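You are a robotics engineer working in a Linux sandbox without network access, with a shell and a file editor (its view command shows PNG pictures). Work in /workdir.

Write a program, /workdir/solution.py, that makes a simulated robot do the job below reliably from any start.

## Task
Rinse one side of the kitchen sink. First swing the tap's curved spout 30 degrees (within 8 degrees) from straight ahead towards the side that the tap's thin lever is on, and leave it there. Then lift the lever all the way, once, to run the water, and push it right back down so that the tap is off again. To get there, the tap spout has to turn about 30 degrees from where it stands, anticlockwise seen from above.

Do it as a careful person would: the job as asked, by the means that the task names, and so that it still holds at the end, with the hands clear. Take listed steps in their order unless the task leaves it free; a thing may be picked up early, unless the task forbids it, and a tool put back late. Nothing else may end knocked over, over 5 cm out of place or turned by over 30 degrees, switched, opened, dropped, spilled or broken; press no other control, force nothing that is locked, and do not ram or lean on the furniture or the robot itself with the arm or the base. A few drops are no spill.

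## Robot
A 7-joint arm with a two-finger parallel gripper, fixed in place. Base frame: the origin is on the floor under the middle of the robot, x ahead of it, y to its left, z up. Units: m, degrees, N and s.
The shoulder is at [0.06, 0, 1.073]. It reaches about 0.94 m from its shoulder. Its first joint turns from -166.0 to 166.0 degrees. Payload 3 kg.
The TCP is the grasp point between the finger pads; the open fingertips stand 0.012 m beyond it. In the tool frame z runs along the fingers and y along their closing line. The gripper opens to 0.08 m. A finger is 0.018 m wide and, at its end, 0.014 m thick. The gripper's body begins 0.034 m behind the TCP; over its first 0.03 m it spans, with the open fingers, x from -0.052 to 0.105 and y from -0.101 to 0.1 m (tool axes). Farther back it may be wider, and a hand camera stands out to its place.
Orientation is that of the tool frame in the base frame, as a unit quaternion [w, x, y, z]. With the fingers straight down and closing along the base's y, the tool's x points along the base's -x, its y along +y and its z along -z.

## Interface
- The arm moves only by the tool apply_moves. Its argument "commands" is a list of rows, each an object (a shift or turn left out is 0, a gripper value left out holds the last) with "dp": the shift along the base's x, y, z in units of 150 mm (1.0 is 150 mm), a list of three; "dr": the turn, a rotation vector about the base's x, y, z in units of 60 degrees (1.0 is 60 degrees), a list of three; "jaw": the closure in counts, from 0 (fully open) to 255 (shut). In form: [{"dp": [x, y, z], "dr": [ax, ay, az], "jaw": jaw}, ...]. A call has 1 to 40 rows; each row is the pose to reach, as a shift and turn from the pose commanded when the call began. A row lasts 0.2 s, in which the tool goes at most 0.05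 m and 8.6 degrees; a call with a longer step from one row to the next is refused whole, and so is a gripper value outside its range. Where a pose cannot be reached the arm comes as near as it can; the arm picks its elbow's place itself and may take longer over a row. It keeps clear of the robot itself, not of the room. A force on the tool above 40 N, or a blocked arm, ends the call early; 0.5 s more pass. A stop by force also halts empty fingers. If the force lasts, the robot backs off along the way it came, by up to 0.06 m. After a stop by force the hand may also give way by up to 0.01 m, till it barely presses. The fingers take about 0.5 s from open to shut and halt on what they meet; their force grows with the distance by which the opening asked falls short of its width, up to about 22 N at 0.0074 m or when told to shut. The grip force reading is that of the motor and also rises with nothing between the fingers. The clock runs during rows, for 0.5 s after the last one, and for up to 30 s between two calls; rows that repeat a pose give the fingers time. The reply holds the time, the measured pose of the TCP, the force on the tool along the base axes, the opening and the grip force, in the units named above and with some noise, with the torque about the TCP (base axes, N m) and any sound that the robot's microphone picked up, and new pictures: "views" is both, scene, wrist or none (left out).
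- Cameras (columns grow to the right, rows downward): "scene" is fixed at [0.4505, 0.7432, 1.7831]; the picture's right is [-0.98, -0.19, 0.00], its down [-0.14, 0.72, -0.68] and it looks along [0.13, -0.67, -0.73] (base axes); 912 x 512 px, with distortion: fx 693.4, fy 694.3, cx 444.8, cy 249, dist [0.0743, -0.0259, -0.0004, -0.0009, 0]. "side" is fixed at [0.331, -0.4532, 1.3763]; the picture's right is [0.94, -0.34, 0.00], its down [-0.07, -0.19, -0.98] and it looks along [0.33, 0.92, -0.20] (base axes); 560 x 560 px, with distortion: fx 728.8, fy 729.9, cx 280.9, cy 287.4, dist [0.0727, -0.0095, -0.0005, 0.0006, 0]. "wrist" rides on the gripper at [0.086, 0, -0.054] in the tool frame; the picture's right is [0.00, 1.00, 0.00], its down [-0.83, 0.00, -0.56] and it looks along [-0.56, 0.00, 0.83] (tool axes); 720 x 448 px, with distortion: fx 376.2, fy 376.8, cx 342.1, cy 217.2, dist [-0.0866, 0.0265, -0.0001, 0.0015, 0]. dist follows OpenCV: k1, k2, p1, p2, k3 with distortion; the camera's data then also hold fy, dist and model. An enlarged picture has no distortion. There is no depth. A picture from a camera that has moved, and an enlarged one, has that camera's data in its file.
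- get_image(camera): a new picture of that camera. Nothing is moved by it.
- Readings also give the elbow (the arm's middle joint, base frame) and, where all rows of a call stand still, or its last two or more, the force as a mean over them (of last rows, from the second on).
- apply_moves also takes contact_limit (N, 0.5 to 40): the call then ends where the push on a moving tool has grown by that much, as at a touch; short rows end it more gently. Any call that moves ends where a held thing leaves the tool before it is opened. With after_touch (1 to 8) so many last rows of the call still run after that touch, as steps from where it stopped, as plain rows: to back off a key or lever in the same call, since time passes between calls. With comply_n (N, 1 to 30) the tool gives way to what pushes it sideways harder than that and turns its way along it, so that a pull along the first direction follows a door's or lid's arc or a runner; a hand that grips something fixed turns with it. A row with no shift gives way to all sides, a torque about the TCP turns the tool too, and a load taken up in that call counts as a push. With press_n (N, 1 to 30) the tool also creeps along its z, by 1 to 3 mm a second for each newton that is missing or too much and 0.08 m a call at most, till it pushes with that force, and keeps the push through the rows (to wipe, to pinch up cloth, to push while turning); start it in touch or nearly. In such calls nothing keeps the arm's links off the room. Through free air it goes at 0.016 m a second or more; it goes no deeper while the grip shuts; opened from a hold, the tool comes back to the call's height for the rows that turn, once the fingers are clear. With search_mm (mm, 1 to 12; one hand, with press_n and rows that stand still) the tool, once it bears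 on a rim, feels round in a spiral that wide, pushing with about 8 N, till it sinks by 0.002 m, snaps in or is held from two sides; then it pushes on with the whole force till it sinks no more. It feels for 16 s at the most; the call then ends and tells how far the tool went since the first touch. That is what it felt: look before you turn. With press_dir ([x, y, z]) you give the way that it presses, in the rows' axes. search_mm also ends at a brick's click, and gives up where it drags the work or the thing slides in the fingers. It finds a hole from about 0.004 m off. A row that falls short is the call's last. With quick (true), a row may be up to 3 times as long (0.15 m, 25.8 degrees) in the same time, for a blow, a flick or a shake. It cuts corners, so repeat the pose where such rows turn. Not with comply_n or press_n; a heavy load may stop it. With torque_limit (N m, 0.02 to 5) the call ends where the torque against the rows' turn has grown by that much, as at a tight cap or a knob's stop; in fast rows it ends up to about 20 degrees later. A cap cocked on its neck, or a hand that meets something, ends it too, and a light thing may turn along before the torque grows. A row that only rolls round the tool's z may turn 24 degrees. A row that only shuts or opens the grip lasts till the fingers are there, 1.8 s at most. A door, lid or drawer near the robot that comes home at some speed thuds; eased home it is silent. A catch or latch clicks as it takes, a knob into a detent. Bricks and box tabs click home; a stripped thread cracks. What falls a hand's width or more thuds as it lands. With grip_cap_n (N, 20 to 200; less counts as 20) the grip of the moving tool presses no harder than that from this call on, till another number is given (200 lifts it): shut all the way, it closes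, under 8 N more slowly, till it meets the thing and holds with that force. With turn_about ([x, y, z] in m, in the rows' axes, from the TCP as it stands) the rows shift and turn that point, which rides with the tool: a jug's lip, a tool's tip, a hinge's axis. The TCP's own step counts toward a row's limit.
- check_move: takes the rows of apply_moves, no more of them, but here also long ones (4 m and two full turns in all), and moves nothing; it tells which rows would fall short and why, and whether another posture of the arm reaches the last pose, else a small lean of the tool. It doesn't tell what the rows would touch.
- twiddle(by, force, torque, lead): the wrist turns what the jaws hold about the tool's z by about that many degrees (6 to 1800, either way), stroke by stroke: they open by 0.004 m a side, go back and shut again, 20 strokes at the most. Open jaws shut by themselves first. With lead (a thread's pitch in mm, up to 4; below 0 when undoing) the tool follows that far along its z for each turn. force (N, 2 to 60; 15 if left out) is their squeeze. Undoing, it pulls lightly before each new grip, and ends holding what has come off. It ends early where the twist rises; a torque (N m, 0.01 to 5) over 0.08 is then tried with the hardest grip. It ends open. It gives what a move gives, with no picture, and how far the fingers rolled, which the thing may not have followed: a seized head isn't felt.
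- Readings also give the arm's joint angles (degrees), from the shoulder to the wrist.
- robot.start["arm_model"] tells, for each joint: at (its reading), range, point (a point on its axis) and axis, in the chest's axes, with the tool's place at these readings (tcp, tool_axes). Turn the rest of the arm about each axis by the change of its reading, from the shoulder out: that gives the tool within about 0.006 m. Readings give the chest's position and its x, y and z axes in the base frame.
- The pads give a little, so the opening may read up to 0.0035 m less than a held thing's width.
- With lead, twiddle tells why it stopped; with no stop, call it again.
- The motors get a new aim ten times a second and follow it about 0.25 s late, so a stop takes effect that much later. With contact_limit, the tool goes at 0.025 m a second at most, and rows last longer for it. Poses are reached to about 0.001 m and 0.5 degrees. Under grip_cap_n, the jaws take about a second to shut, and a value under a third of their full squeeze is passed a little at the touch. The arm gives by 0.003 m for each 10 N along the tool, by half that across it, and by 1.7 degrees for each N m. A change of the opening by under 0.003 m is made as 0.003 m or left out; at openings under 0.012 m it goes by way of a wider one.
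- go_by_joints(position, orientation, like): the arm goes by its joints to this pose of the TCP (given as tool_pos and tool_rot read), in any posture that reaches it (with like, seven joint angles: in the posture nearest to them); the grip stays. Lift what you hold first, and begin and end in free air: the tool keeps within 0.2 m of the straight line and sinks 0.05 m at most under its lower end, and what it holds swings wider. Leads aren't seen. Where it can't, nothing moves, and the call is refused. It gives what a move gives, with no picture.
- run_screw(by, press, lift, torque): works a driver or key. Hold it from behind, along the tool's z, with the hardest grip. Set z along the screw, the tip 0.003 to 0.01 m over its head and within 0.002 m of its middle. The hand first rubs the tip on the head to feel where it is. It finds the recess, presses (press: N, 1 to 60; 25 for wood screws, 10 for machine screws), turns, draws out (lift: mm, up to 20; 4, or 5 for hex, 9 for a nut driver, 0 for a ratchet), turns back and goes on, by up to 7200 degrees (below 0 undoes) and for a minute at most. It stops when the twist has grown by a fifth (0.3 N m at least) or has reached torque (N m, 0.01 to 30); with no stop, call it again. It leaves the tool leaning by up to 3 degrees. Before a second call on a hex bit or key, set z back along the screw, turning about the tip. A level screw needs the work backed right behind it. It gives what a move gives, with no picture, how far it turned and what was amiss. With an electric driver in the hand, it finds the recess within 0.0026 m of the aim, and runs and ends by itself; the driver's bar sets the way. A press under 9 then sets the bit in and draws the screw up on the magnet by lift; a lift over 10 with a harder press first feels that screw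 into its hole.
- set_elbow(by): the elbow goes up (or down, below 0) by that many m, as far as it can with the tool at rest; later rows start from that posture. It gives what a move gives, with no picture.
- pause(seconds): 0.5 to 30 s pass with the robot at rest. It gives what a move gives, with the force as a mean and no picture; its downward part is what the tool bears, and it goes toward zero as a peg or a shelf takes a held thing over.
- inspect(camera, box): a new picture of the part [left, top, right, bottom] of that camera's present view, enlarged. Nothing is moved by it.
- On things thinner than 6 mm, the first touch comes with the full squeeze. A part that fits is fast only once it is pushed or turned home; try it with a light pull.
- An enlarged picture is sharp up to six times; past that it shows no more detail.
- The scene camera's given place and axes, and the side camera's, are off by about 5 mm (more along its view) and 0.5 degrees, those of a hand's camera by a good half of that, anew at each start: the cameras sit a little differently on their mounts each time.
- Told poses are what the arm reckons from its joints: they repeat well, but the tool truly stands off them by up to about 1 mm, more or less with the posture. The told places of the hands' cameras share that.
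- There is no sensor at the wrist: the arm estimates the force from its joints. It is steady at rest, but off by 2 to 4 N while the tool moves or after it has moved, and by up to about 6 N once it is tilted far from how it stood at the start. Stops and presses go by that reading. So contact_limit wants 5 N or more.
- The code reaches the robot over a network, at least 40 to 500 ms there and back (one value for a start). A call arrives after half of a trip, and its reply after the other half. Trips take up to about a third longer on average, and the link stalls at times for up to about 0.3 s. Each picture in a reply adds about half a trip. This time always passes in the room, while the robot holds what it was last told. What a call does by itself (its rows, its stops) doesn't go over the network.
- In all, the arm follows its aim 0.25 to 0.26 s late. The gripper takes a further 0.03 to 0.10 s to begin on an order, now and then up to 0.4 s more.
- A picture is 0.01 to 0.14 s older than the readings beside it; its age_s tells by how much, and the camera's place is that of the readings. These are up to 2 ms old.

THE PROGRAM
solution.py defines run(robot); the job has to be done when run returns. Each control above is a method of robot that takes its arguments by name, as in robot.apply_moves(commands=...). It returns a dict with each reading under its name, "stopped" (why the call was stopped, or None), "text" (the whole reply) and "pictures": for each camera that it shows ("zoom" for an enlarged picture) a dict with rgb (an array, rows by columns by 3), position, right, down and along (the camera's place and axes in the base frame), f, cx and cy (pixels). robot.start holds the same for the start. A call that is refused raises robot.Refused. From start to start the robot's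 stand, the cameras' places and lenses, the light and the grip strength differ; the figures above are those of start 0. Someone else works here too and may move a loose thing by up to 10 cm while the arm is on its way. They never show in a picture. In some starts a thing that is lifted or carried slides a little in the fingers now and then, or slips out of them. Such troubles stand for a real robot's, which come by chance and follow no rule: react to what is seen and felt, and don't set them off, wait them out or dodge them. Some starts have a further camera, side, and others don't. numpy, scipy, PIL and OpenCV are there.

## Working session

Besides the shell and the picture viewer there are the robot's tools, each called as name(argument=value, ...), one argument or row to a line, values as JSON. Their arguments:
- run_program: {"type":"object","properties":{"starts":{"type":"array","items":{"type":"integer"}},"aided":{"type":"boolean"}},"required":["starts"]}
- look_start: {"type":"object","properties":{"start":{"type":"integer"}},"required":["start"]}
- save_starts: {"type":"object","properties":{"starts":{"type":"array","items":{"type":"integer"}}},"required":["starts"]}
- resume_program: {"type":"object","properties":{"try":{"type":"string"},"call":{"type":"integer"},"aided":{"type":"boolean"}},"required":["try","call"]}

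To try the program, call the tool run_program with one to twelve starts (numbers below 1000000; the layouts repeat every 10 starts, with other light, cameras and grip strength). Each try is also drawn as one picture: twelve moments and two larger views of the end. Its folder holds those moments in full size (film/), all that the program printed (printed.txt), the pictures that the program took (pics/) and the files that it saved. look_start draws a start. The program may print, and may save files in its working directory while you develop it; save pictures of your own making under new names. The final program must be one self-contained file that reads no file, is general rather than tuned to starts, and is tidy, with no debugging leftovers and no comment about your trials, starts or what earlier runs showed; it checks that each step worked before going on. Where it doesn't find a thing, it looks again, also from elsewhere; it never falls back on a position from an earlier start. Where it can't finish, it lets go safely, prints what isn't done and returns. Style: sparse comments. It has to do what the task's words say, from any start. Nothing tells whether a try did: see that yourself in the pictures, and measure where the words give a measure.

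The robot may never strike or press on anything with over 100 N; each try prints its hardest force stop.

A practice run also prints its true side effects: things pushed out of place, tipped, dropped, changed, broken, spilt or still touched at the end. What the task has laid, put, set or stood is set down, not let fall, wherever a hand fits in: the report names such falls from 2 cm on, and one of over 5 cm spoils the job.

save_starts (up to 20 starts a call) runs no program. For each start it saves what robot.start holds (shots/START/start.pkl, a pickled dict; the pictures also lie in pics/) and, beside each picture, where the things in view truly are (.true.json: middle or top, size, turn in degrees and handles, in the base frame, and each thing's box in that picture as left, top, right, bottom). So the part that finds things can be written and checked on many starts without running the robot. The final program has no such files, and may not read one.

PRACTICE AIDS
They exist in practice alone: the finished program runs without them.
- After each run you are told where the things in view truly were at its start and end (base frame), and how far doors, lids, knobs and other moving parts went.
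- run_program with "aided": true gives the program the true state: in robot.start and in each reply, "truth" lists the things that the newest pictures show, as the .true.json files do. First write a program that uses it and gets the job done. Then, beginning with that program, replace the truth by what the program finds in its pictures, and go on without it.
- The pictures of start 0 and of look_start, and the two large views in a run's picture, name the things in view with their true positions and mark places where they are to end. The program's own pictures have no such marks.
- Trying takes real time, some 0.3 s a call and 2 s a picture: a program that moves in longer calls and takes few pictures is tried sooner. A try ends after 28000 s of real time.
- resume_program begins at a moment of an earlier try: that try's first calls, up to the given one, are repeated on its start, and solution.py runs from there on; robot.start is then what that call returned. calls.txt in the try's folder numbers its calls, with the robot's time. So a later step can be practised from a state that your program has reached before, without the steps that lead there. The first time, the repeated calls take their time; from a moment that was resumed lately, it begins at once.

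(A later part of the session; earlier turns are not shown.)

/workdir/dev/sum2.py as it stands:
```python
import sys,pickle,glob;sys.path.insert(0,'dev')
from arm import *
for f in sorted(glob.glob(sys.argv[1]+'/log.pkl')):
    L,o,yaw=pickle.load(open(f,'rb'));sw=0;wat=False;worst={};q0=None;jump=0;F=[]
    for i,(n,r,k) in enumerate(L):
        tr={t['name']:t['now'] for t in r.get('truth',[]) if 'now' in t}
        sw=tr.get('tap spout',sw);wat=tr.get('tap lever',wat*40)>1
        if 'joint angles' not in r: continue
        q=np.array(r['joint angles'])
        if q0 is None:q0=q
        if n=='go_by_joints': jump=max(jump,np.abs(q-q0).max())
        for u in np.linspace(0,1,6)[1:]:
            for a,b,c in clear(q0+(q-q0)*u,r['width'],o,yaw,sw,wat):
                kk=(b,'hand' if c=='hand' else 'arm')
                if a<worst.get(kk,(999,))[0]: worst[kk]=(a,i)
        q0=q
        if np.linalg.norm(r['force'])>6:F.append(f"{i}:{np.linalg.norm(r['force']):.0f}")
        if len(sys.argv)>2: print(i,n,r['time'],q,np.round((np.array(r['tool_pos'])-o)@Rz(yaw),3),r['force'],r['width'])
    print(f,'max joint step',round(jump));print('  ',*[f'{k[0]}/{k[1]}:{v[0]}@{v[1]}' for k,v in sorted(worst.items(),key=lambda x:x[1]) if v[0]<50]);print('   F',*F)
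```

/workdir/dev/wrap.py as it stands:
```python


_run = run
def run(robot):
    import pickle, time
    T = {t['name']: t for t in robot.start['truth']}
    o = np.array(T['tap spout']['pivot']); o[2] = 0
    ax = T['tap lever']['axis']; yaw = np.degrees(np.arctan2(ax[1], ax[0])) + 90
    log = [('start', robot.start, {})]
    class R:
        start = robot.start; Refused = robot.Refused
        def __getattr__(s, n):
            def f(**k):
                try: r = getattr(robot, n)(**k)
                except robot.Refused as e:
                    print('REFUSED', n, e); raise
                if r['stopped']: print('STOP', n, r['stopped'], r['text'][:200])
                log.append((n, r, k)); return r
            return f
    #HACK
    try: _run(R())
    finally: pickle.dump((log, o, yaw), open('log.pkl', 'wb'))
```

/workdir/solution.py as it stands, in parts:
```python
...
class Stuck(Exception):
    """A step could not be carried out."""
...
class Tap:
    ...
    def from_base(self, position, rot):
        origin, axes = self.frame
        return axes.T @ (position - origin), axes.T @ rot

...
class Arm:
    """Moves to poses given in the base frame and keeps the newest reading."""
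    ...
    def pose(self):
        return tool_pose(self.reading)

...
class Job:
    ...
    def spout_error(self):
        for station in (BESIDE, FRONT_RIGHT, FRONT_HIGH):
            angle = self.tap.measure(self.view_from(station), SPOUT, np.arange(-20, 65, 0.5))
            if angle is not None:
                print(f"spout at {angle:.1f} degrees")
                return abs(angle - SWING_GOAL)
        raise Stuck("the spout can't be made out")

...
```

run_program(
  starts=[0,1,2],
  aided=true,
)

```text
start 0: the program ran to its end; ended at 125 s after 70 calls; force stops 0; side effects: none; picture: runs/010_start0/film.png
truly, at the start (base frame, m): tap spout middle [0.716, 0.35, 1.182], turned to 0.0 degrees (shut 0.0, open 60.0); tap lever middle [0.794, 0.29, 0.982], turned to 0.0 degrees (shut 0.0, open 40.0); tea tin middle [0.713, 0.4, 1.506], turned -87.0 degrees; mug middle [0.714, 0.546, 1.497], turned -92.0 degrees
truly, at the end (base frame, m): tap spout middle [0.726, 0.312, 1.182], turned to 29.2 degrees (shut 0.0, open 60.0); tap lever middle [0.794, 0.29, 0.982], turned to -0.0 degrees (shut 0.0, open 40.0); mug middle [0.714, 0.108, 1.497], turned -86.0 degrees; sponge middle [0.384, -0.07, 0.926]; mug middle [0.713, 0.244, 1.497], turned -91.0 degrees; tea tin middle [0.713, -0.045, 1.506], turned -88.0 degrees; tea tin middle [0.713, 0.4, 1.506], turned -87.0 degrees
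truly, parts that move: tap spout turns from 0 (shut) to 60 (open) degrees: 0 at the start, -0.7 to 29.2 on the way, 29.2 at the end; tap lever turns from 0 (shut) to 40 (open) degrees: 0 at the start, 0 to 40 on the way, -0 at the end
find 1 [ 1. -0. -3.  0.] wrist only [-0.  0. -3.  0.]
find 2 [ 0. -1. -3.  0.] wrist only [-1. -1. -3.  0.]
find 3 [ 0. -1. -3. -0.] wrist only [ 1. -2. -2.  0.]
find 4 [ 4.  0. -4. -0.] wrist only None
spout at 29.1 degrees
lever at 39.1 degrees
lever at -0.0 degrees
spout at 29.0 degrees
done

start 1: the program ran to its end; ended at 101 s after 68 calls; force stops 0; side effects: none; picture: runs/010_start1/film.png
truly, at the start (base frame, m): tap spout middle [0.716, 0.25, 1.182], turned to 0.0 degrees (shut 0.0, open 60.0); tap lever middle [0.794, 0.19, 0.982], turned to 0.0 degrees (shut 0.0, open 40.0); mug middle [0.713, 0.144, 1.497], turned -91.0 degrees; mug middle [0.714, 0.008, 1.497], turned -86.0 degrees; tea tin middle [0.713, 0.3, 1.506], turned -87.0 degrees
truly, at the end (base frame, m): tap spout middle [0.727, 0.211, 1.182], turned to 30.2 degrees (shut 0.0, open 60.0); tap lever middle [0.794, 0.19, 0.982], turned to -0.0 degrees (shut 0.0, open 40.0); mug middle [0.714, 0.008, 1.497], turned -86.0 degrees; sponge middle [0.384, -0.17, 0.926]; mug middle [0.713, 0.144, 1.497], turned -91.0 degrees; tea tin middle [0.713, -0.145, 1.506], turned -88.0 degrees; tea tin middle [0.713, 0.3, 1.506], turned -87.0 degrees
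truly, parts that move: tap spout turns from 0 (shut) to 60 (open) degrees: 0 at the start, -0.3 to 30.2 on the way, 30.2 at the end; tap lever turns from 0 (shut) to 40 (open) degrees: 0 at the start, 0 to 40 on the way, -0 at the end; kettle lid turns from 0 (shut) to 82 (open) degrees: -0 at the start, -0 to -0 on the way, -0 at the end
find 1 [-6.  2.  4.  0.] wrist only None
find 2 [-9.  3.  5. -0.] wrist only None
find 3 [-3. -0.  2.  0.] wrist only [-7. -2.  2.  0.]
find 4 [ 3. -2. -0.  0.] wrist only None
spout at 30.0 degrees
lever at 40.6 degrees
lever at 0.6 degrees
spout at 30.5 degrees
done

start 2: the program ran to its end; ended at 101 s after 68 calls; force stops 0; side effects: none; picture: runs/010_start2/film.png
truly, at the start (base frame, m): tap spout middle [0.224, 0.789, 1.182], turned to 0.0 degrees (shut 0.0, open 60.0); tap lever middle [0.321, 0.802, 0.982], turned to 0.0 degrees (shut 0.0, open 40.0); tea tin middle [0.573, 0.436, 1.506], turned -43.0 degrees; kettle lid middle [0.672, 0.127, 1.125], turned to -0.0 degrees (shut 0.0, open 82.0); tea tin middle [0.501, 0.508, 1.506], turned -43.0 degrees; lid middle [0.573, 0.436, 1.557], turned -43.0 degrees; lid middle [0.501, 0.508, 1.557], turned -43.0 degrees; sponge middle [0.286, 0.257, 0.926]; kettle middle [0.691, 0.106, 1.024], turned -45.0 degrees; mug middle [0.393, 0.617, 1.497], turned -41.0 degrees
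truly, at the end (base frame, m): tap spout middle [0.258, 0.769, 1.182], turned to 29.8 degrees (shut 0.0, open 60.0); tap lever middle [0.321, 0.802, 0.982], turned to -0.0 degrees (shut 0.0, open 40.0); mug middle [0.393, 0.617, 1.497], turned -41.0 degrees; sponge middle [0.286, 0.257, 0.926]; mug middle [0.296, 0.712, 1.497], turned -46.0 degrees; tea tin middle [0.501, 0.508, 1.506], turned -43.0 degrees; lid middle [0.501, 0.508, 1.557], turned -43.0 degrees; tea tin middle [0.573, 0.436, 1.506], turned -43.0 degrees; tea tin middle [0.186, 0.822, 1.506], turned -42.0 degrees
truly, parts that move: tap spout turns from 0 (shut) to 60 (open) degrees: 0 at the start, 0 to 29.8 on the way, 29.8 at the end; tap lever turns from 0 (shut) to 40 (open) degrees: 0 at the start, 0 to 40 on the way, -0 at the end; kettle lid turns from 0 (shut) to 82 (open) degrees: -0 at the start, -0 to -0 on the way, -0 at the end; kettle switch turns from 0 (shut) to 14 (open) degrees: 0 at the start, 0 to 0 on the way, 0 at the end
find 1 [ 6. -5. -1. -1.] wrist only None
find 2 [ 7. -5. -2. -1.] wrist only None
find 3 [ 7. -3. -1. -1.] wrist only None
find 4 [ 5. -2. -4. -0.] wrist only [ 6.  0. -5. -0.]
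spout at 29.9 degrees
lever at 39.2 degrees
lever at -0.2 degrees
spout at 30.0 degrees
done
```

```bash
cd /workdir && cp dev/sol_v4.py solution.py && python dev/sum2.py 'runs/010_*'
```

```text
runs/010_start0/log.pkl max joint step 52
   arc/hand:12@31 deck/hand:21@55 wall/hand:22@47 stream/hand:29@56 outlet/hand:30@55 outlet/arm:42@46 hub/hand:43@47
   F 47:7 48:8 49:11 50:15 56:11 57:11 58:11 59:15 60:21
runs/010_start1/log.pkl max joint step 44
   arc/hand:13@28 wall/hand:19@45 deck/hand:24@54 stream/hand:29@55 outlet/hand:30@54 outlet/arm:40@44 hub/hand:42@45 shelf/arm:43@65
   F 45:8 46:9 47:10 48:13 49:17 55:9 56:8 57:13 58:19
runs/010_start2/log.pkl max joint step 33
   arc/hand:5@29 wall/hand:20@45 deck/hand:22@54 stream/hand:27@55 outlet/hand:30@54 outlet/arm:41@44 hub/hand:43@45
   F 46:7 47:9 48:12 49:15 55:9 56:9 57:11 58:15
```

```bash
cd /workdir && cmp solution.py dev/sol_v4.py && (python -m pyflakes solution.py 2>&1 | head); grep -n "truth\|pickle\|open(" solution.py; awk 'length>118' solution.py; sed -n 1,48p solution.py; sed -n '/^class Arm/,$p' solution.py
```

```text
python3.13: No module named pyflakes
"""Swing the tap's spout 30 degrees towards the lever, then run the water once.

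Tap frame: the origin is on the worktop under the riser, x points to the wall,
y to the left (away from the lever) and z up. Units are m, degrees and N.
"""
import cv2
import numpy as np
from scipy.ndimage import gaussian_filter1d, maximum_filter, uniform_filter1d
from scipy.optimize import least_squares
from scipy.spatial.transform import Rotation

SWINGING, LIFTING, CLOSING = "setting the spout", "lifting the lever all the way", "turning the tap off"
SWING_GOAL, SWING_SLACK, FULL_LIFT = 30.0, 3.0, 40.0
TOUCH, STOP_RISE, TRIES = 10, 7, 3

# The shape of the sink and the tap.
WORKTOP = 0.91
RIM_X, RIM_Y = (-0.459, 0.051), 0.269
TUBE, BEND, BEND_Z, OUTLET_Z = 0.0114, 0.095, 0.2555, 0.206
HUB = np.array([0.0, -0.0593, 0.051])
ROD, ROD_LEAN, ROD_LENGTH = 0.0053, 0.066, 0.104
RIM, BODY, SPOUT, LEVER = PARTS = range(4)

# The hand.
CAMERA_AT, CAMERA_TILT = np.array([0.086, 0.0, -0.054]), 34.0
SHUT_TIPS = np.array([0.009, 0.014])
OPEN, SHUT = 0, 255

# With x below this, the hand is clear of the tap and the shelf.
FREE_AIR = -0.36
# Where the hand camera stands, and the point that it looks at.
FRONT_RIGHT = [-0.40, -0.18, 0.31], [-0.04, 0.0, 0.16]
FRONT_LEFT = [-0.40, 0.16, 0.31], [-0.04, 0.0, 0.16]
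FRONT_HIGH = [-0.42, -0.05, 0.38], [-0.06, 0.0, 0.14]
BESIDE = [-0.30, -0.30, 0.25], [-0.06, -0.04, 0.18]

# The side of the lever that the shut fingertips bear on.
BEHIND, BEFORE = 1, -1
GAP, STAND_OFF = 0.008, 0.045
LEVER_SLACK = {BEHIND: 5.0, BEFORE: 2.5}
# Heading, dip and roll of the hand by lever angle: clear of wall, spout and running water.
STROKE_ATTITUDE = {
    BEHIND: ([0, 24, 40], [[60, 88, 95], [14, 20, 22], [86, 76, 66]]),
    BEFORE: ([0, 40], [[84, 100], [16, 24], [80, 70]]),
}


class Stuck(Exception):
class Arm:
    """Moves to poses given in the base frame and keeps the newest reading."""

    def __init__(self, robot):
        self.robot, self.reading = robot, robot.start
        self.aim = self.pose

    @property
    def pose(self):
        return tool_pose(self.reading)

    def took(self, reading, goal):
        self.reading = reading
        arrived = not reading["stopped"] and np.linalg.norm(self.pose[0] - goal[0]) < 0.015
        self.aim = goal if arrived else self.pose
        return arrived

    def follow(self, poses, step=0.03, jaw=None, hold=0, **options):
        """Go through the poses in straight lines; False if the arm was stopped or fell short."""
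        path = [self.aim]
        for pose in poses:
            path += between(path[-1], pose, step, 6)
        path = path[1:] + path[-1:] * hold
        for first in range(0, len(path), 40):
            part = path[first:first + 40]
            rows = [{"dp": ((position - self.aim[0]) / 0.15).tolist(),
                     "dr": (Rotation.from_matrix(rot @ self.aim[1].T).as_rotvec(degrees=True) / 60).tolist(),
                     **({} if jaw is None else {"jaw": jaw})} for position, rot in part]
            if not self.took(self.robot.apply_moves(commands=rows, **options), part[-1]):
                return False
        return True

    def grip(self, jaw):
        self.follow([self.aim], jaw=jaw, hold=2)
        return self.reading["width"]

    def draw_back(self, distance):
        position, rot = self.aim
        self.follow([(position - distance * rot[:, 2], rot)], step=0.015)

    def travel(self, goal):
        """Go through free air in short legs, keeping the elbow up, over the line to the wrist."""
        shoulder = np.add(self.reading["chest position"], self.robot.start["arm_model"]["point"][0])
        for position, rot in between(self.aim, goal, 0.12, 25):
            wrist = position - 0.2 * rot[:, 2] - shoulder
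            like = [float(a) for a in self.reading["joint angles"]]
            like[0], like[2] = float(np.degrees(np.arctan2(wrist[1], wrist[0]))), 0.0
            x, y, z, w = Rotation.from_matrix(rot).as_quat().tolist()
            try:
                reading = self.robot.go_by_joints(position=position.tolist(), orientation=[w, x, y, z], like=like)
                arrived = self.took(reading, (position, rot))
            except self.robot.Refused:
                arrived = self.follow([(position, rot)])
            if not arrived:
                raise Stuck("the arm was held up on its way")

    def look(self, camera="wrist"):
        return View({**self.reading, **self.robot.get_image(camera=camera)}, camera)


def attitude(heading, dip, roll=0):
    """The fingers point along heading and dip below the level; unrolled, the camera hangs below them."""
    return turn("z", heading) @ turn("y", 90 + dip) @ turn("z", roll)


def viewpoint(eye, target):
    x, y, z = unit(np.subtract(target, eye))
    rot = attitude(np.degrees(np.arctan2(y, x)), CAMERA_TILT - np.degrees(np.arcsin(z)))
    return eye - rot @ CAMERA_AT, rot


def at_spout(swing, back=0.0, dip=40):
    """The grip across the front of the spout's bend."""
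    rot = attitude(swing, dip)
    centre = turn("z", swing) @ [-BEND, 0, BEND_Z]
    return centre - (BEND + back) * rot[:, 2], rot


def lever_tangent(lift):
    return turn("y", -lift) @ [-1, 0, 0]


def at_lever(lift, side, gap=0.0, back=0.0):
    """The flank of the shut fingertips against the lever, near its end."""
    lifts, angles = STROKE_ATTITUDE[side]
    rot = attitude(*(np.interp(lift, lifts, values) for values in angles))
    rod = turn("y", -lift) @ [0, -ROD_LEAN, 1]
    normal = unit(np.cross(rod, rot[:, 2]))
    normal *= np.sign(normal @ lever_tangent(lift))
    offset = np.abs(normal @ rot)[:2] @ SHUT_TIPS + ROD + gap
    return HUB + 0.087 * rod - side * offset * normal - back * rot[:, 2], rot


def near_lever():
    rot = attitude(64, 26, 86)
    return at_lever(0, BEHIND)[0] - 0.14 * rot[:, 2], rot


# ---------------------------------------------------------------- the job

class Job:
    def __init__(self, robot):
        self.arm, self.tap = Arm(robot), None
        self.undone = {SWINGING, LIFTING}

    def travel(self, pose):
        self.arm.travel(self.tap.to_base(*pose))

    def follow(self, poses, **options):
        return self.arm.follow([self.tap.to_base(*pose) for pose in poses], **options)

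    def move(self, pose, **options):
        if not self.follow([pose], step=0.02, **options):
            raise Stuck("the hand was held up near the tap")

    def view_from(self, station):
        self.travel(viewpoint(*station))
        return self.arm.look()

    def surveys(self):
        """Sets of views: those of the start, then new ones with the hand drawn in and looking round."""
        start = self.arm.robot.start
        yield [View(start, camera) for camera in start["pictures"]]
        x, y, _ = start["tool_pos"]
        for heading in np.degrees(np.arctan2(y, x)) + np.array([-35, 0, 35]):
            self.arm.travel((turn("z", heading) @ [0.48, 0, 1.33], attitude(heading, 68)))
            yield [self.arm.look(camera) for camera in start["pictures"]]

    def locate(self):
        """Find the tap from afar, then measure it from close by."""
        for views in self.surveys():
            rough = find_tap(views)
            if rough is None:
                continue
            self.tap = Tap(rough.values["place"])
            self.tap.moved(SPOUT, rough.angle(SPOUT), 10)
            position, rot = self.tap.from_base(*self.arm.aim)
            if position[0] > FREE_AIR:
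                self.move((np.array([FREE_AIR, *position[1:]]), rot))
            close = []
            for stations in ((FRONT_RIGHT, FRONT_LEFT), (FRONT_HIGH,)):
                close += [self.view_from(station) for station in stations]
                self.tap.add(close, (40, 24, 12, 6, 4))
                if self.tap.borne_out(close, PARTS):
                    return
        raise Stuck("the tap was not found")

    def spout_error(self):
        for station in (BESIDE, FRONT_RIGHT, FRONT_HIGH):
            angle = self.tap.measure(self.view_from(station), SPOUT, np.arange(-20, 65, 0.5))
            if angle is not None:
                print(f"spout at {angle:.1f} degrees")
                return abs(angle - SWING_GOAL)
        raise Stuck("the spout can't be made out")

    def turn_spout(self):
        start = self.tap.angle(SPOUT)
        self.travel(at_spout(start, back=0.08))
        self.move(at_spout(start, back=0.03), jaw=OPEN)
        try:
            if self.follow([at_spout(start)], step=0.005, contact_limit=TOUCH):
                if abs(self.arm.grip(SHUT) - 2 * TUBE) < 0.005:
                    count = int(abs(SWING_GOAL - start) / 2) + 2
                    self.follow([at_spout(a) for a in np.linspace(start, SWING_GOAL, count)], hold=1)
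        finally:
            self.arm.grip(OPEN)
            self.arm.draw_back(0.08)

    def swing_spout(self):
        for attempt in range(TRIES):
            if attempt:
                self.travel(viewpoint(*FRONT_RIGHT))
            self.turn_spout()
            if self.spout_error() < SWING_SLACK:
                self.undone.discard(SWINGING)
                return
        raise Stuck("the spout did not come to its angle")

    def lever_angle(self):
        """Look at the lever from where the hand is, then from farther back."""
        for attempt in range(3):
            if attempt:
                self.arm.draw_back(0.025)
            angle = self.tap.measure(self.arm.look(), LEVER, np.arange(-4, FULL_LIFT + 5, 0.5))
            if angle is not None:
                print(f"lever at {angle:.1f} degrees")
                return angle
        return None

    def press_home(self, start, stop, side):
        """Carry the lever along its arc and creep on till its stop is felt."""
        def resistance():
            return -side * np.dot(self.arm.reading["force"], self.tap.frame[1] @ lever_tangent(stop))

        sweep = np.linspace(start, stop - 4 * side, 13)
        if not self.follow([at_lever(lift, side) for lift in sweep], step=0.006, hold=1):
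            return False
        sliding = resistance()
        for beyond in np.arange(0.5, 12, 1.5):
            free = self.follow([at_lever(stop + side * beyond, side)], step=0.003, hold=1)
            if not free or resistance() > sliding + STOP_RISE:
                return True
        return False

    def stroke(self, side):
        """One push through the lever's whole range. True if it was left at its stop."""
        start, stop = (0, FULL_LIFT) if side == BEHIND else (FULL_LIFT, 0)
        if not self.follow([at_lever(start, side, GAP, STAND_OFF)], step=0.02):
            return False
        felt = False
        if self.follow([at_lever(start, side, GAP)], step=0.005, contact_limit=TOUCH):
            felt = self.press_home(start, stop, side)
            position, rot = self.tap.from_base(*self.arm.aim)
            self.follow([(position - side * 0.014 * lever_tangent(stop), rot)], step=0.007)
        self.arm.draw_back(STAND_OFF)
        angle = self.lever_angle()
        return felt and (angle is None or abs(angle - stop) < LEVER_SLACK[side])

    def run_water(self):
        self.arm.grip(SHUT)
        self.travel(near_lever())
        self.tap.add([self.arm.look()])
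        self.move(at_lever(0, BEHIND, GAP, STAND_OFF))
        view = self.arm.look()
        self.tap.add([view])
        if not self.tap.borne_out([view], [LEVER]) and self.lever_angle() is None:
            raise Stuck("the lever can't be made out")
        self.undone.add(CLOSING)
        try:
            if any(self.stroke(BEHIND) for _ in range(TRIES)):
                self.undone.discard(LIFTING)
        finally:
            if any(self.stroke(BEFORE) for _ in range(TRIES)):
                self.undone.discard(CLOSING)
            self.move(near_lever())
            self.arm.grip(OPEN)

    def confirm_spout(self):
        self.undone.add(SWINGING)
        if self.spout_error() < 2 * SWING_SLACK:
            self.undone.discard(SWINGING)
        else:
            self.travel(viewpoint(*FRONT_RIGHT))
            self.swing_spout()


def run(robot):
    job = Job(robot)
    try:
        job.locate()
        job.swing_spout()
        job.run_water()
        job.confirm_spout()
    except (Stuck, robot.Refused) as trouble:
        print(f"stopped: {trouble}")
    print("not done: " + ", ".join(sorted(job.undone)) if job.undone else "done")
```

run_program(
  starts=[100,211,322,433,544,655],
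)

```text
start 100: the program ran to its end; ended at 80 s after 52 calls; force stops 0; side effects: none; picture: runs/011_start100/film.png
truly, at the start (base frame, m): tap spout middle [0.716, 0.35, 1.182], turned to 0.0 degrees (shut 0.0, open 60.0); tap lever middle [0.794, 0.29, 0.982], turned to 0.0 degrees (shut 0.0, open 40.0); mug middle [0.714, 0.108, 1.497], turned -86.0 degrees; mug middle [0.713, 0.244, 1.497], turned -91.0 degrees; tea tin middle [0.713, 0.4, 1.506], turned -87.0 degrees
truly, at the end (base frame, m): tap spout middle [0.726, 0.313, 1.182], turned to 28.7 degrees (shut 0.0, open 60.0); tap lever middle [0.794, 0.29, 0.982], turned to -0.0 degrees (shut 0.0, open 40.0); mug middle [0.714, 0.108, 1.497], turned -86.0 degrees; sponge middle [0.384, -0.07, 0.926]; mug middle [0.713, 0.244, 1.497], turned -91.0 degrees; tea tin middle [0.713, 0.4, 1.506], turned -87.0 degrees
truly, parts that move: tap spout turns from 0 (shut) to 60 (open) degrees: 0 at the start, -1.3 to 28.7 on the way, 28.7 at the end; tap lever turns from 0 (shut) to 40 (open) degrees: 0 at the start, 0 to 40 on the way, -0 at the end
spout at 28.6 degrees
lever at 39.2 degrees
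lever at -0.2 degrees
spout at 28.6 degrees
done

start 211: the program ran to its end; ended at 86 s after 53 calls; force stops 0; side effects: none; picture: runs/011_start211/film.png
truly, at the start (base frame, m): tap spout middle [0.716, 0.25, 1.182], turned to 0.0 degrees (shut 0.0, open 60.0); tap lever middle [0.794, 0.19, 0.982], turned to 0.0 degrees (shut 0.0, open 40.0)
truly, at the end (base frame, m): tap spout middle [0.726, 0.211, 1.182], turned to 29.8 degrees (shut 0.0, open 60.0); tap lever middle [0.794, 0.19, 0.982], turned to -0.0 degrees (shut 0.0, open 40.0); mug middle [0.714, 0.008, 1.497], turned -86.0 degrees; sponge middle [0.384, -0.17, 0.926]; mug middle [0.713, 0.144, 1.497], turned -91.0 degrees; tea tin middle [0.713, -0.145, 1.506], turned -88.0 degrees; tea tin middle [0.713, 0.3, 1.506], turned -87.0 degrees
truly, parts that move: tap spout turns from 0 (shut) to 60 (open) degrees: 0 at the start, 0 to 29.8 on the way, 29.8 at the end; tap lever turns from 0 (shut) to 40 (open) degrees: 0 at the start, 0 to 40 on the way, -0 at the end
spout at 29.9 degrees
lever at 39.2 degrees
lever at -0.1 degrees
spout at 29.9 degrees
done

start 322: the program ran to its end; ended at 91 s after 55 calls; force stops 0; side effects: none; picture: runs/011_start322/film.png
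truly, at the start (base frame, m): tap spout middle [0.224, 0.789, 1.182], turned to 0.0 degrees (shut 0.0, open 60.0); tap lever middle [0.321, 0.802, 0.982], turned to 0.0 degrees (shut 0.0, open 40.0); tea tin middle [0.573, 0.436, 1.506], turned -43.0 degrees; tea tin middle [0.501, 0.508, 1.506], turned -43.0 degrees; mug middle [0.393, 0.617, 1.497], turned -41.0 degrees; kettle lid middle [0.672, 0.127, 1.125], turned to -0.0 degrees (shut 0.0, open 82.0); mug middle [0.296, 0.712, 1.497], turned -46.0 degrees
truly, at the end (base frame, m): tap spout middle [0.258, 0.769, 1.182], turned to 29.5 degrees (shut 0.0, open 60.0); tap lever middle [0.321, 0.802, 0.982], turned to -0.0 degrees (shut 0.0, open 40.0); mug middle [0.393, 0.617, 1.497], turned -41.0 degrees; sponge middle [0.286, 0.257, 0.926]; mug middle [0.296, 0.712, 1.497], turned -46.0 degrees; tea tin middle [0.501, 0.508, 1.506], turned -43.0 degrees; tea tin middle [0.573, 0.436, 1.506], turned -43.0 degrees; tea tin middle [0.186, 0.822, 1.506], turned -42.0 degrees
truly, parts that move: tap spout turns from 0 (shut) to 60 (open) degrees: 0 at the start, 0 to 29.5 on the way, 29.5 at the end; tap lever turns from 0 (shut) to 40 (open) degrees: 0 at the start, 0 to 40 on the way, -0 at the end; kettle lid turns from 0 (shut) to 82 (open) degrees: -0 at the start, -0 to -0 on the way, -0 at the end
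spout at 29.8 degrees
lever at 38.7 degrees
lever at -0.1 degrees
spout at 30.1 degrees
done

start 433: the program ran to its end; ended at 84 s after 54 calls; force stops 0; side effects: none; picture: runs/011_start433/film.png
truly, at the start (base frame, m): tap spout middle [0.716, 0.35, 1.182], turned to 0.0 degrees (shut 0.0, open 60.0); tap lever middle [0.794, 0.29, 0.982], turned to 0.0 degrees (shut 0.0, open 40.0); tea tin middle [0.713, -0.045, 1.506], turned -88.0 degrees; tea tin middle [0.713, -0.147, 1.506], turned -88.0 degrees; lid middle [0.713, -0.045, 1.557], turned -88.0 degrees; mug middle [0.714, 0.108, 1.497], turned -86.0 degrees; mug middle [0.713, 0.244, 1.497], turned -91.0 degrees; kettle lid middle [0.565, -0.435, 1.125], turned to -0.0 degrees (shut 0.0, open 82.0); sponge middle [0.384, -0.07, 0.926]
truly, at the end (base frame, m): tap spout middle [0.726, 0.312, 1.182], turned to 29.3 degrees (shut 0.0, open 60.0); tap lever middle [0.794, 0.29, 0.982], turned to -0.0 degrees (shut 0.0, open 40.0); mug middle [0.714, 0.108, 1.497], turned -86.0 degrees; sponge middle [0.384, -0.07, 0.926]; mug middle [0.713, 0.244, 1.497], turned -91.0 degrees; tea tin middle [0.713, -0.045, 1.506], turned -88.0 degrees; lid middle [0.713, -0.045, 1.557], turned -88.0 degrees; tea tin middle [0.713, -0.147, 1.506], turned -88.0 degrees; tea tin middle [0.713, 0.4, 1.506], turned -87.0 degrees
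truly, parts that move: tap spout turns from 0 (shut) to 60 (open) degrees: 0 at the start, -0.1 to 29.3 on the way, 29.3 at the end; tap lever turns from 0 (shut) to 40 (open) degrees: 0 at the start, 0 to 40 on the way, -0 at the end; kettle lid turns from 0 (shut) to 82 (open) degrees: -0 at the start, -0 to -0 on the way, -0 at the end
spout at 29.4 degrees
lever at 39.0 degrees
lever at -0.9 degrees
spout at 29.5 degrees
done

start 544: the program ran to its end; ended at 83 s after 52 calls; force stops 0; side effects: none; picture: runs/011_start544/film.png
truly, at the start (base frame, m): tap spout middle [0.716, 0.25, 1.182], turned to 0.0 degrees (shut 0.0, open 60.0); tap lever middle [0.794, 0.19, 0.982], turned to 0.0 degrees (shut 0.0, open 40.0); mug middle [0.713, 0.144, 1.497], turned -91.0 degrees; tea tin middle [0.713, 0.3, 1.506], turned -87.0 degrees; mug middle [0.714, 0.008, 1.497], turned -86.0 degrees
truly, at the end (base frame, m): tap spout middle [0.726, 0.212, 1.182], turned to 29.3 degrees (shut 0.0, open 60.0); tap lever middle [0.794, 0.19, 0.982], turned to -0.0 degrees (shut 0.0, open 40.0); mug middle [0.714, 0.008, 1.497], turned -86.0 degrees; sponge middle [0.384, -0.17, 0.926]; mug middle [0.713, 0.144, 1.497], turned -91.0 degrees; tea tin middle [0.713, -0.145, 1.506], turned -88.0 degrees; lid middle [0.713, -0.145, 1.557], turned -88.0 degrees; tea tin middle [0.713, -0.247, 1.506], turned -88.0 degrees; tea tin middle [0.713, 0.3, 1.506], turned -87.0 degrees
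truly, parts that move: tap spout turns from 0 (shut) to 60 (open) degrees: 0 at the start, -0.4 to 29.3 on the way, 29.3 at the end; tap lever turns from 0 (shut) to 40 (open) degrees: 0 at the start, 0 to 40 on the way, -0 at the end
spout at 29.3 degrees
lever at 39.0 degrees
lever at 0.0 degrees
spout at 29.1 degrees
done

start 655: the program ran to its end; ended at 89 s after 54 calls; force stops 0; side effects: none; picture: runs/011_start655/film.png
truly, at the start (base frame, m): tap spout middle [0.224, 0.789, 1.182], turned to 0.0 degrees (shut 0.0, open 60.0); tap lever middle [0.321, 0.802, 0.982], turned to 0.0 degrees (shut 0.0, open 40.0)
truly, at the end (base frame, m): tap spout middle [0.258, 0.769, 1.182], turned to 29.8 degrees (shut 0.0, open 60.0); tap lever middle [0.321, 0.802, 0.982], turned to -0.0 degrees (shut 0.0, open 40.0); mug middle [0.393, 0.617, 1.497], turned -41.0 degrees; sponge middle [0.286, 0.257, 0.926]; mug middle [0.296, 0.712, 1.497], turned -46.0 degrees; tea tin middle [0.501, 0.508, 1.506], turned -43.0 degrees; lid middle [0.501, 0.508, 1.557], turned -43.0 degrees; tea tin middle [0.573, 0.436, 1.506], turned -43.0 degrees; tea tin middle [0.186, 0.822, 1.506], turned -42.0 degrees
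truly, parts that move: tap spout turns from 0 (shut) to 60 (open) degrees: 0 at the start, 0 to 29.8 on the way, 29.8 at the end; tap lever turns from 0 (shut) to 40 (open) degrees: 0 at the start, 0 to 40 on the way, -0 at the end
spout at 30.0 degrees
lever at 39.5 degrees
lever at -0.1 degrees
spout at 29.9 degrees
done
```

run_program(
  starts=[766,877,988,1099,31415,271828],
)

```text
start 766: the program ran to its end; ended at 103 s after 54 calls; force stops 0; side effects: none; picture: runs/012_start766/film.png
truly, at the start (base frame, m): tap spout middle [0.716, 0.35, 1.182], turned to 0.0 degrees (shut 0.0, open 60.0); tap lever middle [0.794, 0.29, 0.982], turned to 0.0 degrees (shut 0.0, open 40.0); tea tin middle [0.713, -0.045, 1.506], turned -88.0 degrees; tea tin middle [0.713, -0.147, 1.506], turned -88.0 degrees; mug middle [0.714, 0.108, 1.497], turned -86.0 degrees; mug middle [0.713, 0.244, 1.497], turned -91.0 degrees; kettle lid middle [0.565, -0.435, 1.125], turned to -0.0 degrees (shut 0.0, open 82.0)
truly, at the end (base frame, m): tap spout middle [0.726, 0.311, 1.182], turned to 29.7 degrees (shut 0.0, open 60.0); tap lever middle [0.794, 0.29, 0.982], turned to -0.0 degrees (shut 0.0, open 40.0); mug middle [0.714, 0.108, 1.497], turned -86.0 degrees; sponge middle [0.384, -0.07, 0.926]; mug middle [0.713, 0.244, 1.497], turned -91.0 degrees; tea tin middle [0.713, -0.045, 1.506], turned -88.0 degrees; tea tin middle [0.713, -0.147, 1.506], turned -88.0 degrees; tea tin middle [0.713, 0.4, 1.506], turned -87.0 degrees
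truly, parts that move: tap spout turns from 0 (shut) to 60 (open) degrees: 0 at the start, -0.2 to 29.7 on the way, 29.7 at the end; tap lever turns from 0 (shut) to 40 (open) degrees: 0 at the start, 0 to 40 on the way, -0 at the end; kettle lid turns from 0 (shut) to 82 (open) degrees: -0 at the start, -0 to -0 on the way, -0 at the end
spout at 29.7 degrees
lever at 38.7 degrees
lever at -0.2 degrees
spout at 30.1 degrees
done

start 877: the program ran to its end; ended at 80 s after 52 calls; force stops 0; side effects: none; picture: runs/012_start877/film.png
truly, at the start (base frame, m): tap spout middle [0.716, 0.25, 1.182], turned to 0.0 degrees (shut 0.0, open 60.0); tap lever middle [0.794, 0.19, 0.982], turned to 0.0 degrees (shut 0.0, open 40.0); tea tin middle [0.713, 0.3, 1.506], turned -87.0 degrees; mug middle [0.713, 0.144, 1.497], turned -91.0 degrees; mug middle [0.714, 0.446, 1.497], turned -92.0 degrees; mug middle [0.714, 0.008, 1.497], turned -86.0 degrees; mug middle [0.713, 0.582, 1.497], turned -90.0 degrees
truly, at the end (base frame, m): tap spout middle [0.725, 0.214, 1.182], turned to 27.9 degrees (shut 0.0, open 60.0); tap lever middle [0.794, 0.19, 0.982], turned to -0.0 degrees (shut 0.0, open 40.0); mug middle [0.714, 0.008, 1.497], turned -86.0 degrees; sponge middle [0.384, -0.17, 0.926]; mug middle [0.713, 0.144, 1.497], turned -91.0 degrees; tea tin middle [0.713, -0.145, 1.506], turned -88.0 degrees; lid middle [0.713, -0.145, 1.557], turned -88.0 degrees; tea tin middle [0.713, 0.3, 1.506], turned -87.0 degrees
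truly, parts that move: tap spout turns from 0 (shut) to 60 (open) degrees: 0 at the start, -0.3 to 29.7 on the way, 27.9 at the end; tap lever turns from 0 (shut) to 40 (open) degrees: 0 at the start, 0 to 40 on the way, -0 at the end
spout at 27.9 degrees
lever at 38.9 degrees
lever at -0.2 degrees
spout at 28.2 degrees
done

start 988: the program ran to its end; ended at 88 s after 55 calls; force stops 0; side effects: none; picture: runs/012_start988/film.png
truly, at the start (base frame, m): tap spout middle [0.224, 0.789, 1.182], turned to 0.0 degrees (shut 0.0, open 60.0); tap lever middle [0.321, 0.802, 0.982], turned to 0.0 degrees (shut 0.0, open 40.0); tea tin middle [0.573, 0.436, 1.506], turned -43.0 degrees; tea tin middle [0.501, 0.508, 1.506], turned -43.0 degrees; lid middle [0.573, 0.436, 1.557], turned -43.0 degrees; kettle lid middle [0.672, 0.127, 1.125], turned to -0.0 degrees (shut 0.0, open 82.0); lid middle [0.501, 0.508, 1.557], turned -43.0 degrees; sponge middle [0.286, 0.257, 0.926]; mug middle [0.393, 0.617, 1.497], turned -41.0 degrees; kettle middle [0.691, 0.106, 1.024], turned -45.0 degrees
truly, at the end (base frame, m): tap spout middle [0.258, 0.769, 1.182], turned to 29.7 degrees (shut 0.0, open 60.0); tap lever middle [0.321, 0.802, 0.982], turned to -0.0 degrees (shut 0.0, open 40.0); mug middle [0.393, 0.617, 1.497], turned -41.0 degrees; sponge middle [0.286, 0.257, 0.926]; mug middle [0.296, 0.712, 1.497], turned -46.0 degrees; tea tin middle [0.501, 0.508, 1.506], turned -43.0 degrees; lid middle [0.501, 0.508, 1.557], turned -43.0 degrees; tea tin middle [0.573, 0.436, 1.506], turned -43.0 degrees; tea tin middle [0.186, 0.822, 1.506], turned -42.0 degrees
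truly, parts that move: tap spout turns from 0 (shut) to 60 (open) degrees: 0 at the start, -0.5 to 29.7 on the way, 29.7 at the end; tap lever turns from 0 (shut) to 40 (open) degrees: 0 at the start, 0 to 40 on the way, -0 at the end; kettle lid turns from 0 (shut) to 82 (open) degrees: -0 at the start, -0 to -0 on the way, -0 at the end
spout at 29.8 degrees
lever at 39.5 degrees
lever at -0.3 degrees
spout at 29.8 degrees
done

start 1099: the program ran to its end; ended at 89 s after 52 calls; force stops 0; side effects: none; picture: runs/012_start1099/film.png
truly, at the start (base frame, m): tap spout middle [0.716, 0.35, 1.182], turned to 0.0 degrees (shut 0.0, open 60.0); tap lever middle [0.794, 0.29, 0.982], turned to 0.0 degrees (shut 0.0, open 40.0); tea tin middle [0.713, 0.4, 1.506], turned -87.0 degrees; mug middle [0.713, 0.244, 1.497], turned -91.0 degrees; lid middle [0.713, 0.4, 1.557], turned -87.0 degrees; mug middle [0.714, 0.546, 1.497], turned -92.0 degrees; mug middle [0.714, 0.108, 1.497], turned -86.0 degrees
truly, at the end (base frame, m): tap spout middle [0.726, 0.311, 1.182], turned to 29.9 degrees (shut 0.0, open 60.0); tap lever middle [0.794, 0.29, 0.982], turned to -0.0 degrees (shut 0.0, open 40.0); mug middle [0.714, 0.108, 1.497], turned -86.0 degrees; sponge middle [0.384, -0.07, 0.926]; mug middle [0.713, 0.244, 1.497], turned -91.0 degrees; tea tin middle [0.713, -0.045, 1.506], turned -88.0 degrees; lid middle [0.713, -0.045, 1.557], turned -88.0 degrees; tea tin middle [0.713, -0.147, 1.506], turned -88.0 degrees; tea tin middle [0.713, 0.4, 1.506], turned -87.0 degrees
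truly, parts that move: tap spout turns from 0 (shut) to 60 (open) degrees: 0 at the start, -0.6 to 29.9 on the way, 29.9 at the end; tap lever turns from 0 (shut) to 40 (open) degrees: 0 at the start, 0 to 40 on the way, -0 at the end
spout at 29.9 degrees
lever at 39.3 degrees
lever at -0.3 degrees
spout at 30.0 degrees
done

start 31415: the program ran to its end; ended at 81 s after 54 calls; force stops 0; side effects: none; picture: runs/012_start31415/film.png
truly, at the start (base frame, m): tap spout middle [0.224, 0.789, 1.182], turned to 0.0 degrees (shut 0.0, open 60.0); tap lever middle [0.321, 0.802, 0.982], turned to 0.0 degrees (shut 0.0, open 40.0); mug middle [0.296, 0.712, 1.497], turned -46.0 degrees; tea tin middle [0.186, 0.822, 1.506], turned -42.0 degrees; mug middle [0.393, 0.617, 1.497], turned -41.0 degrees
truly, at the end (base frame, m): tap spout middle [0.257, 0.769, 1.182], turned to 29.2 degrees (shut 0.0, open 60.0); tap lever middle [0.321, 0.802, 0.982], turned to -0.0 degrees (shut 0.0, open 40.0); mug middle [0.393, 0.617, 1.497], turned -41.0 degrees; sponge middle [0.286, 0.257, 0.926]; mug middle [0.296, 0.712, 1.497], turned -46.0 degrees; tea tin middle [0.501, 0.508, 1.506], turned -43.0 degrees; tea tin middle [0.573, 0.436, 1.506], turned -43.0 degrees; tea tin middle [0.186, 0.822, 1.506], turned -42.0 degrees
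truly, parts that move: tap spout turns from 0 (shut) to 60 (open) degrees: 0 at the start, -0.6 to 29.2 on the way, 29.2 at the end; tap lever turns from 0 (shut) to 40 (open) degrees: 0 at the start, 0 to 40 on the way, -0 at the end
spout at 29.1 degrees
lever at 39.3 degrees
lever at 0.0 degrees
spout at 29.2 degrees
done

start 271828: the program ran to its end; ended at 90 s after 55 calls; force stops 0; side effects: none; picture: runs/012_start271828/film.png
truly, at the start (base frame, m): tap spout middle [0.224, 0.789, 1.182], turned to 0.0 degrees (shut 0.0, open 60.0); tap lever middle [0.321, 0.802, 0.982], turned to 0.0 degrees (shut 0.0, open 40.0); tea tin middle [0.186, 0.822, 1.506], turned -42.0 degrees; mug middle [0.296, 0.712, 1.497], turned -46.0 degrees; mug middle [0.083, 0.926, 1.497], turned -47.0 degrees; lid middle [0.186, 0.822, 1.557], turned -42.0 degrees
truly, at the end (base frame, m): tap spout middle [0.257, 0.769, 1.182], turned to 29.1 degrees (shut 0.0, open 60.0); tap lever middle [0.321, 0.802, 0.982], turned to -0.0 degrees (shut 0.0, open 40.0); mug middle [0.393, 0.617, 1.497], turned -41.0 degrees; sponge middle [0.286, 0.257, 0.926]; mug middle [0.296, 0.712, 1.497], turned -46.0 degrees; tea tin middle [0.501, 0.508, 1.506], turned -43.0 degrees; lid middle [0.501, 0.508, 1.557], turned -43.0 degrees; tea tin middle [0.573, 0.436, 1.506], turned -43.0 degrees; tea tin middle [0.186, 0.822, 1.506], turned -42.0 degrees
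truly, parts that move: tap spout turns from 0 (shut) to 60 (open) degrees: 0 at the start, -1.1 to 29.1 on the way, 29.1 at the end; tap lever turns from 0 (shut) to 40 (open) degrees: 0 at the start, 0 to 40 on the way, -0 at the end
spout at 29.0 degrees
lever at 38.8 degrees
lever at -0.2 degrees
spout at 29.4 degrees
done
```

save_starts(
  starts=[5000,5001,5002,5003,5004,5005,5006,5007,5008,5009,70010,70011,70012,70013,70014,70015,70016,70017,70018,70019],
)

```text
shots/5000: start.pkl, pics/000_scene.true.json, pics/000_wrist.true.json, pics/000_side.true.json
shots/5001: start.pkl, pics/000_scene.true.json, pics/000_wrist.true.json, pics/000_side.true.json
shots/5002: start.pkl, pics/000_scene.true.json, pics/000_wrist.true.json, pics/000_side.true.json
shots/5003: start.pkl, pics/000_scene.true.json, pics/000_wrist.true.json, pics/000_side.true.json
shots/5004: start.pkl, pics/000_scene.true.json, pics/000_wrist.true.json, pics/000_side.true.json
shots/5005: start.pkl, pics/000_scene.true.json, pics/000_wrist.true.json, pics/000_side.true.json
shots/5006: start.pkl, pics/000_scene.true.json, pics/000_wrist.true.json, pics/000_side.true.json
shots/5007: start.pkl, pics/000_scene.true.json, pics/000_wrist.true.json, pics/000_side.true.json
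shots/5008: start.pkl, pics/000_scene.true.json, pics/000_wrist.true.json, pics/000_side.true.json
shots/5009: start.pkl, pics/000_scene.true.json, pics/000_wrist.true.json, pics/000_side.true.json
shots/70010: start.pkl, pics/000_scene.true.json, pics/000_wrist.true.json, pics/000_side.true.json
shots/70011: start.pkl, pics/000_scene.true.json, pics/000_wrist.true.json, pics/000_side.true.json
shots/70012: start.pkl, pics/000_scene.true.json, pics/000_wrist.true.json, pics/000_side.true.json
shots/70013: start.pkl, pics/000_scene.true.json, pics/000_wrist.true.json, pics/000_side.true.json
shots/70014: start.pkl, pics/000_scene.true.json, pics/000_wrist.true.json, pics/000_side.true.json
shots/70015: start.pkl, pics/000_scene.true.json, pics/000_wrist.true.json, pics/000_side.true.json
shots/70016: start.pkl, pics/000_scene.true.json, pics/000_wrist.true.json, pics/000_side.true.json
shots/70017: start.pkl, pics/000_scene.true.json, pics/000_wrist.true.json, pics/000_side.true.json
shots/70018: start.pkl, pics/000_scene.true.json, pics/000_wrist.true.json, pics/000_side.true.json
shots/70019: start.pkl, pics/000_scene.true.json, pics/000_wrist.true.json, pics/000_side.true.json
```

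```bash
cd /workdir && cat dev/t_find.py; for s in 100 211 322 433 544 655 766 877 988 1099 31415 271828; do ls runs/*_start$s/pics | grep -c "000_side.png"; done | paste -sd' '
```

```text
import sys,pickle,json,glob,time,os;sys.path.insert(0,'.')
from solution import *
def truth(s):
    for f in glob.glob(f'shots/{s}/pics/*.true.json'):
        T={t['name']:t for t in json.load(open(f))['things']}
        if 'tap lever' in T and 'tap spout' in T:
            ax=T['tap lever']['axis'];return np.array([*T['tap spout']['pivot'][:2],.91,np.degrees(np.arctan2(ax[1],ax[0]))+90])
if __name__=='__main__':
  for s in sorted(int(x) for x in os.listdir('shots')):
    if len(sys.argv)>1 and s<int(sys.argv[1]): continue
    d=pickle.load(open(f'shots/{s}/start.pkl','rb'));T=truth(s);line=f'{s:2d}'
    for cams in(['scene'],['scene','wrist'],list(d['pictures'])):
        t0=time.time();vs=[View(d,k) for k in cams]
        tap=find_tap(vs)
        line+=' | '+('NONE' if tap is None else ' '.join(f'{a:3.0f}' for a in (tap.values['place']-T)*[1000,1000,1000,1])+f' sw{tap.angle(SPOUT):3.0f} '+' '.join('%d/%d'%tap.support(vs[:1],k) for k in PARTS)*(len(cams)==1))
    print(line,f't{time.time()-t0:.1f}')
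1 1 1 1 1 1 1 1 1 1 1 1
```

```bash
cd /workdir && python dev/t_find.py 5000 && python - <<'E'
s=open('dev/sol_v4.py').read()
hack='''    def ts(self, f=Job.turn_spout):
        took = Arm.took
        def t(a, r, g):
            x = took(a, r, g)
            tr = [q['now'] for q in robot.get_image(camera='scene')['truth'] if q['name'] == 'tap spout']
            p, rot = self.tap.from_base(*a.pose)
            print(r['time'], tr, np.round(p, 4), np.round((a.pose[0] - g[0]) * 1000, 1), r['width'], r['force'], r['joint angles'])
            return x
        Arm.took = t
        f(self); self.spout_error(); raise Stuck('end')
    Job.turn_spout = ts
'''
open('solution.py','w').write(s+open('dev/wrap.py').read().replace("    #HACK\n",hack))
E
```

```text
5000 |  -5   6   3   0 sw  0 29/29 10/12 22/22 14/14 |  -2   2  -3   0 sw -0  |  -3   3  -1   0 sw -0  t2.8
5001 |   2   9  -2   0 sw  0 25/25 12/14 22/22 14/14 |   1   1   1   0 sw  0  |   1   1  -0   0 sw -0  t3.4
5002 |  -6   7  -1   0 sw  0 29/29 12/12 22/22 13/14 |  -3   0  -1   0 sw  0  |  -1   1  -2  -0 sw  0  t2.4
5003 |   0  -1  -2   0 sw  0 19/19 13/15 15/17 14/14 |   4  -1  -2  -0 sw  0  |   3  -0  -2  -0 sw  0  t2.3
5004 |   5  -4   4  -0 sw -0 29/29 11/12 22/22 9/14 |   1   1   1   0 sw -1  |   1   1   0   0 sw -0  t2.8
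5005 |   1   3   2  -0 sw  0 14/14 11/15 22/22 14/14 |   3  -2  -1  -1 sw  0  |   2  -1  -3  -0 sw  0  t3.3
5006 |  -4   2   3   0 sw -0 21/21 12/14 17/17 9/9 |  -3  -1  -3  -0 sw -0  |  -2  -0  -3  -0 sw  0  t3.0
5007 |  -1  11  -2   0 sw  0 17/17 13/15 22/22 14/14 |   1  -0  -3  -0 sw  0  |   2  -0  -2  -0 sw  0  t3.4
5008 |   4   4   1  -0 sw -0 29/29 12/13 22/22 14/14 |   4   3   1  -0 sw -0  |   2   3   2  -0 sw -0  t2.2
5009 |   2  -2  -2  -0 sw -0 30/30 11/12 22/22 13/14 |  -2   1  -3   0 sw -0  |  -2   2  -3   0 sw -0  t2.8
70010 |   7   1  -1   0 sw  0 19/19 14/15 21/22 14/14 |  -0   3  -2   0 sw -0  |  -0   2  -2   0 sw -0  t2.5
70011 |  14   4  -3  -0 sw -0 31/31 10/13 22/22 13/14 |  -1   2   0   0 sw  0  |  -0   1  -3   0 sw -0  t3.6
70012 |  -6  -2   0   0 sw -0 28/28 10/12 22/22 14/14 |  -2  -0   0   0 sw  0  |  -2  -0  -0   0 sw  0  t3.1
70013 |   5   6  -2  -0 sw  0 22/22 11/14 17/17 9/9 |   1  -1  -3  -0 sw  0  |   1  -1  -3  -0 sw  0  t3.3
70014 |   3   4  -6  -0 sw  1 20/21 11/12 13/14 14/14 |  -2   1  -5  -0 sw  0  |  -3   0  -5  -0 sw  0  t3.1
70015 |   0   1  -4  -0 sw  1 23/23 8/11 14/20 13/14 |  -0  -2  -5  -0 sw  0  |  -0  -2  -3  -0 sw -0  t2.5
70016 |   3  -3   6   0 sw -0 30/30 10/13 21/22 13/14 |   1   3   3   0 sw -0  |   0   3   2   0 sw -0  t2.8
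70017 |  -0   9  -3   0 sw  0 26/26 12/14 22/22 14/14 |   2  -1  -2  -0 sw -0  |   2   0  -1  -0 sw -0  t2.8
70018 | -15  -3   1  -0 sw -0 17/17 12/14 17/17 5/5 |  -5   3   1  -0 sw -0  |  -4   4  -2  -0 sw -0  t2.5
70019 |   2   1  -1   0 sw -0 29/29 12/12 22/22 12/14 |   1   0  -4   0 sw -0  |   2   0  -5   0 sw -0  t3.1
```

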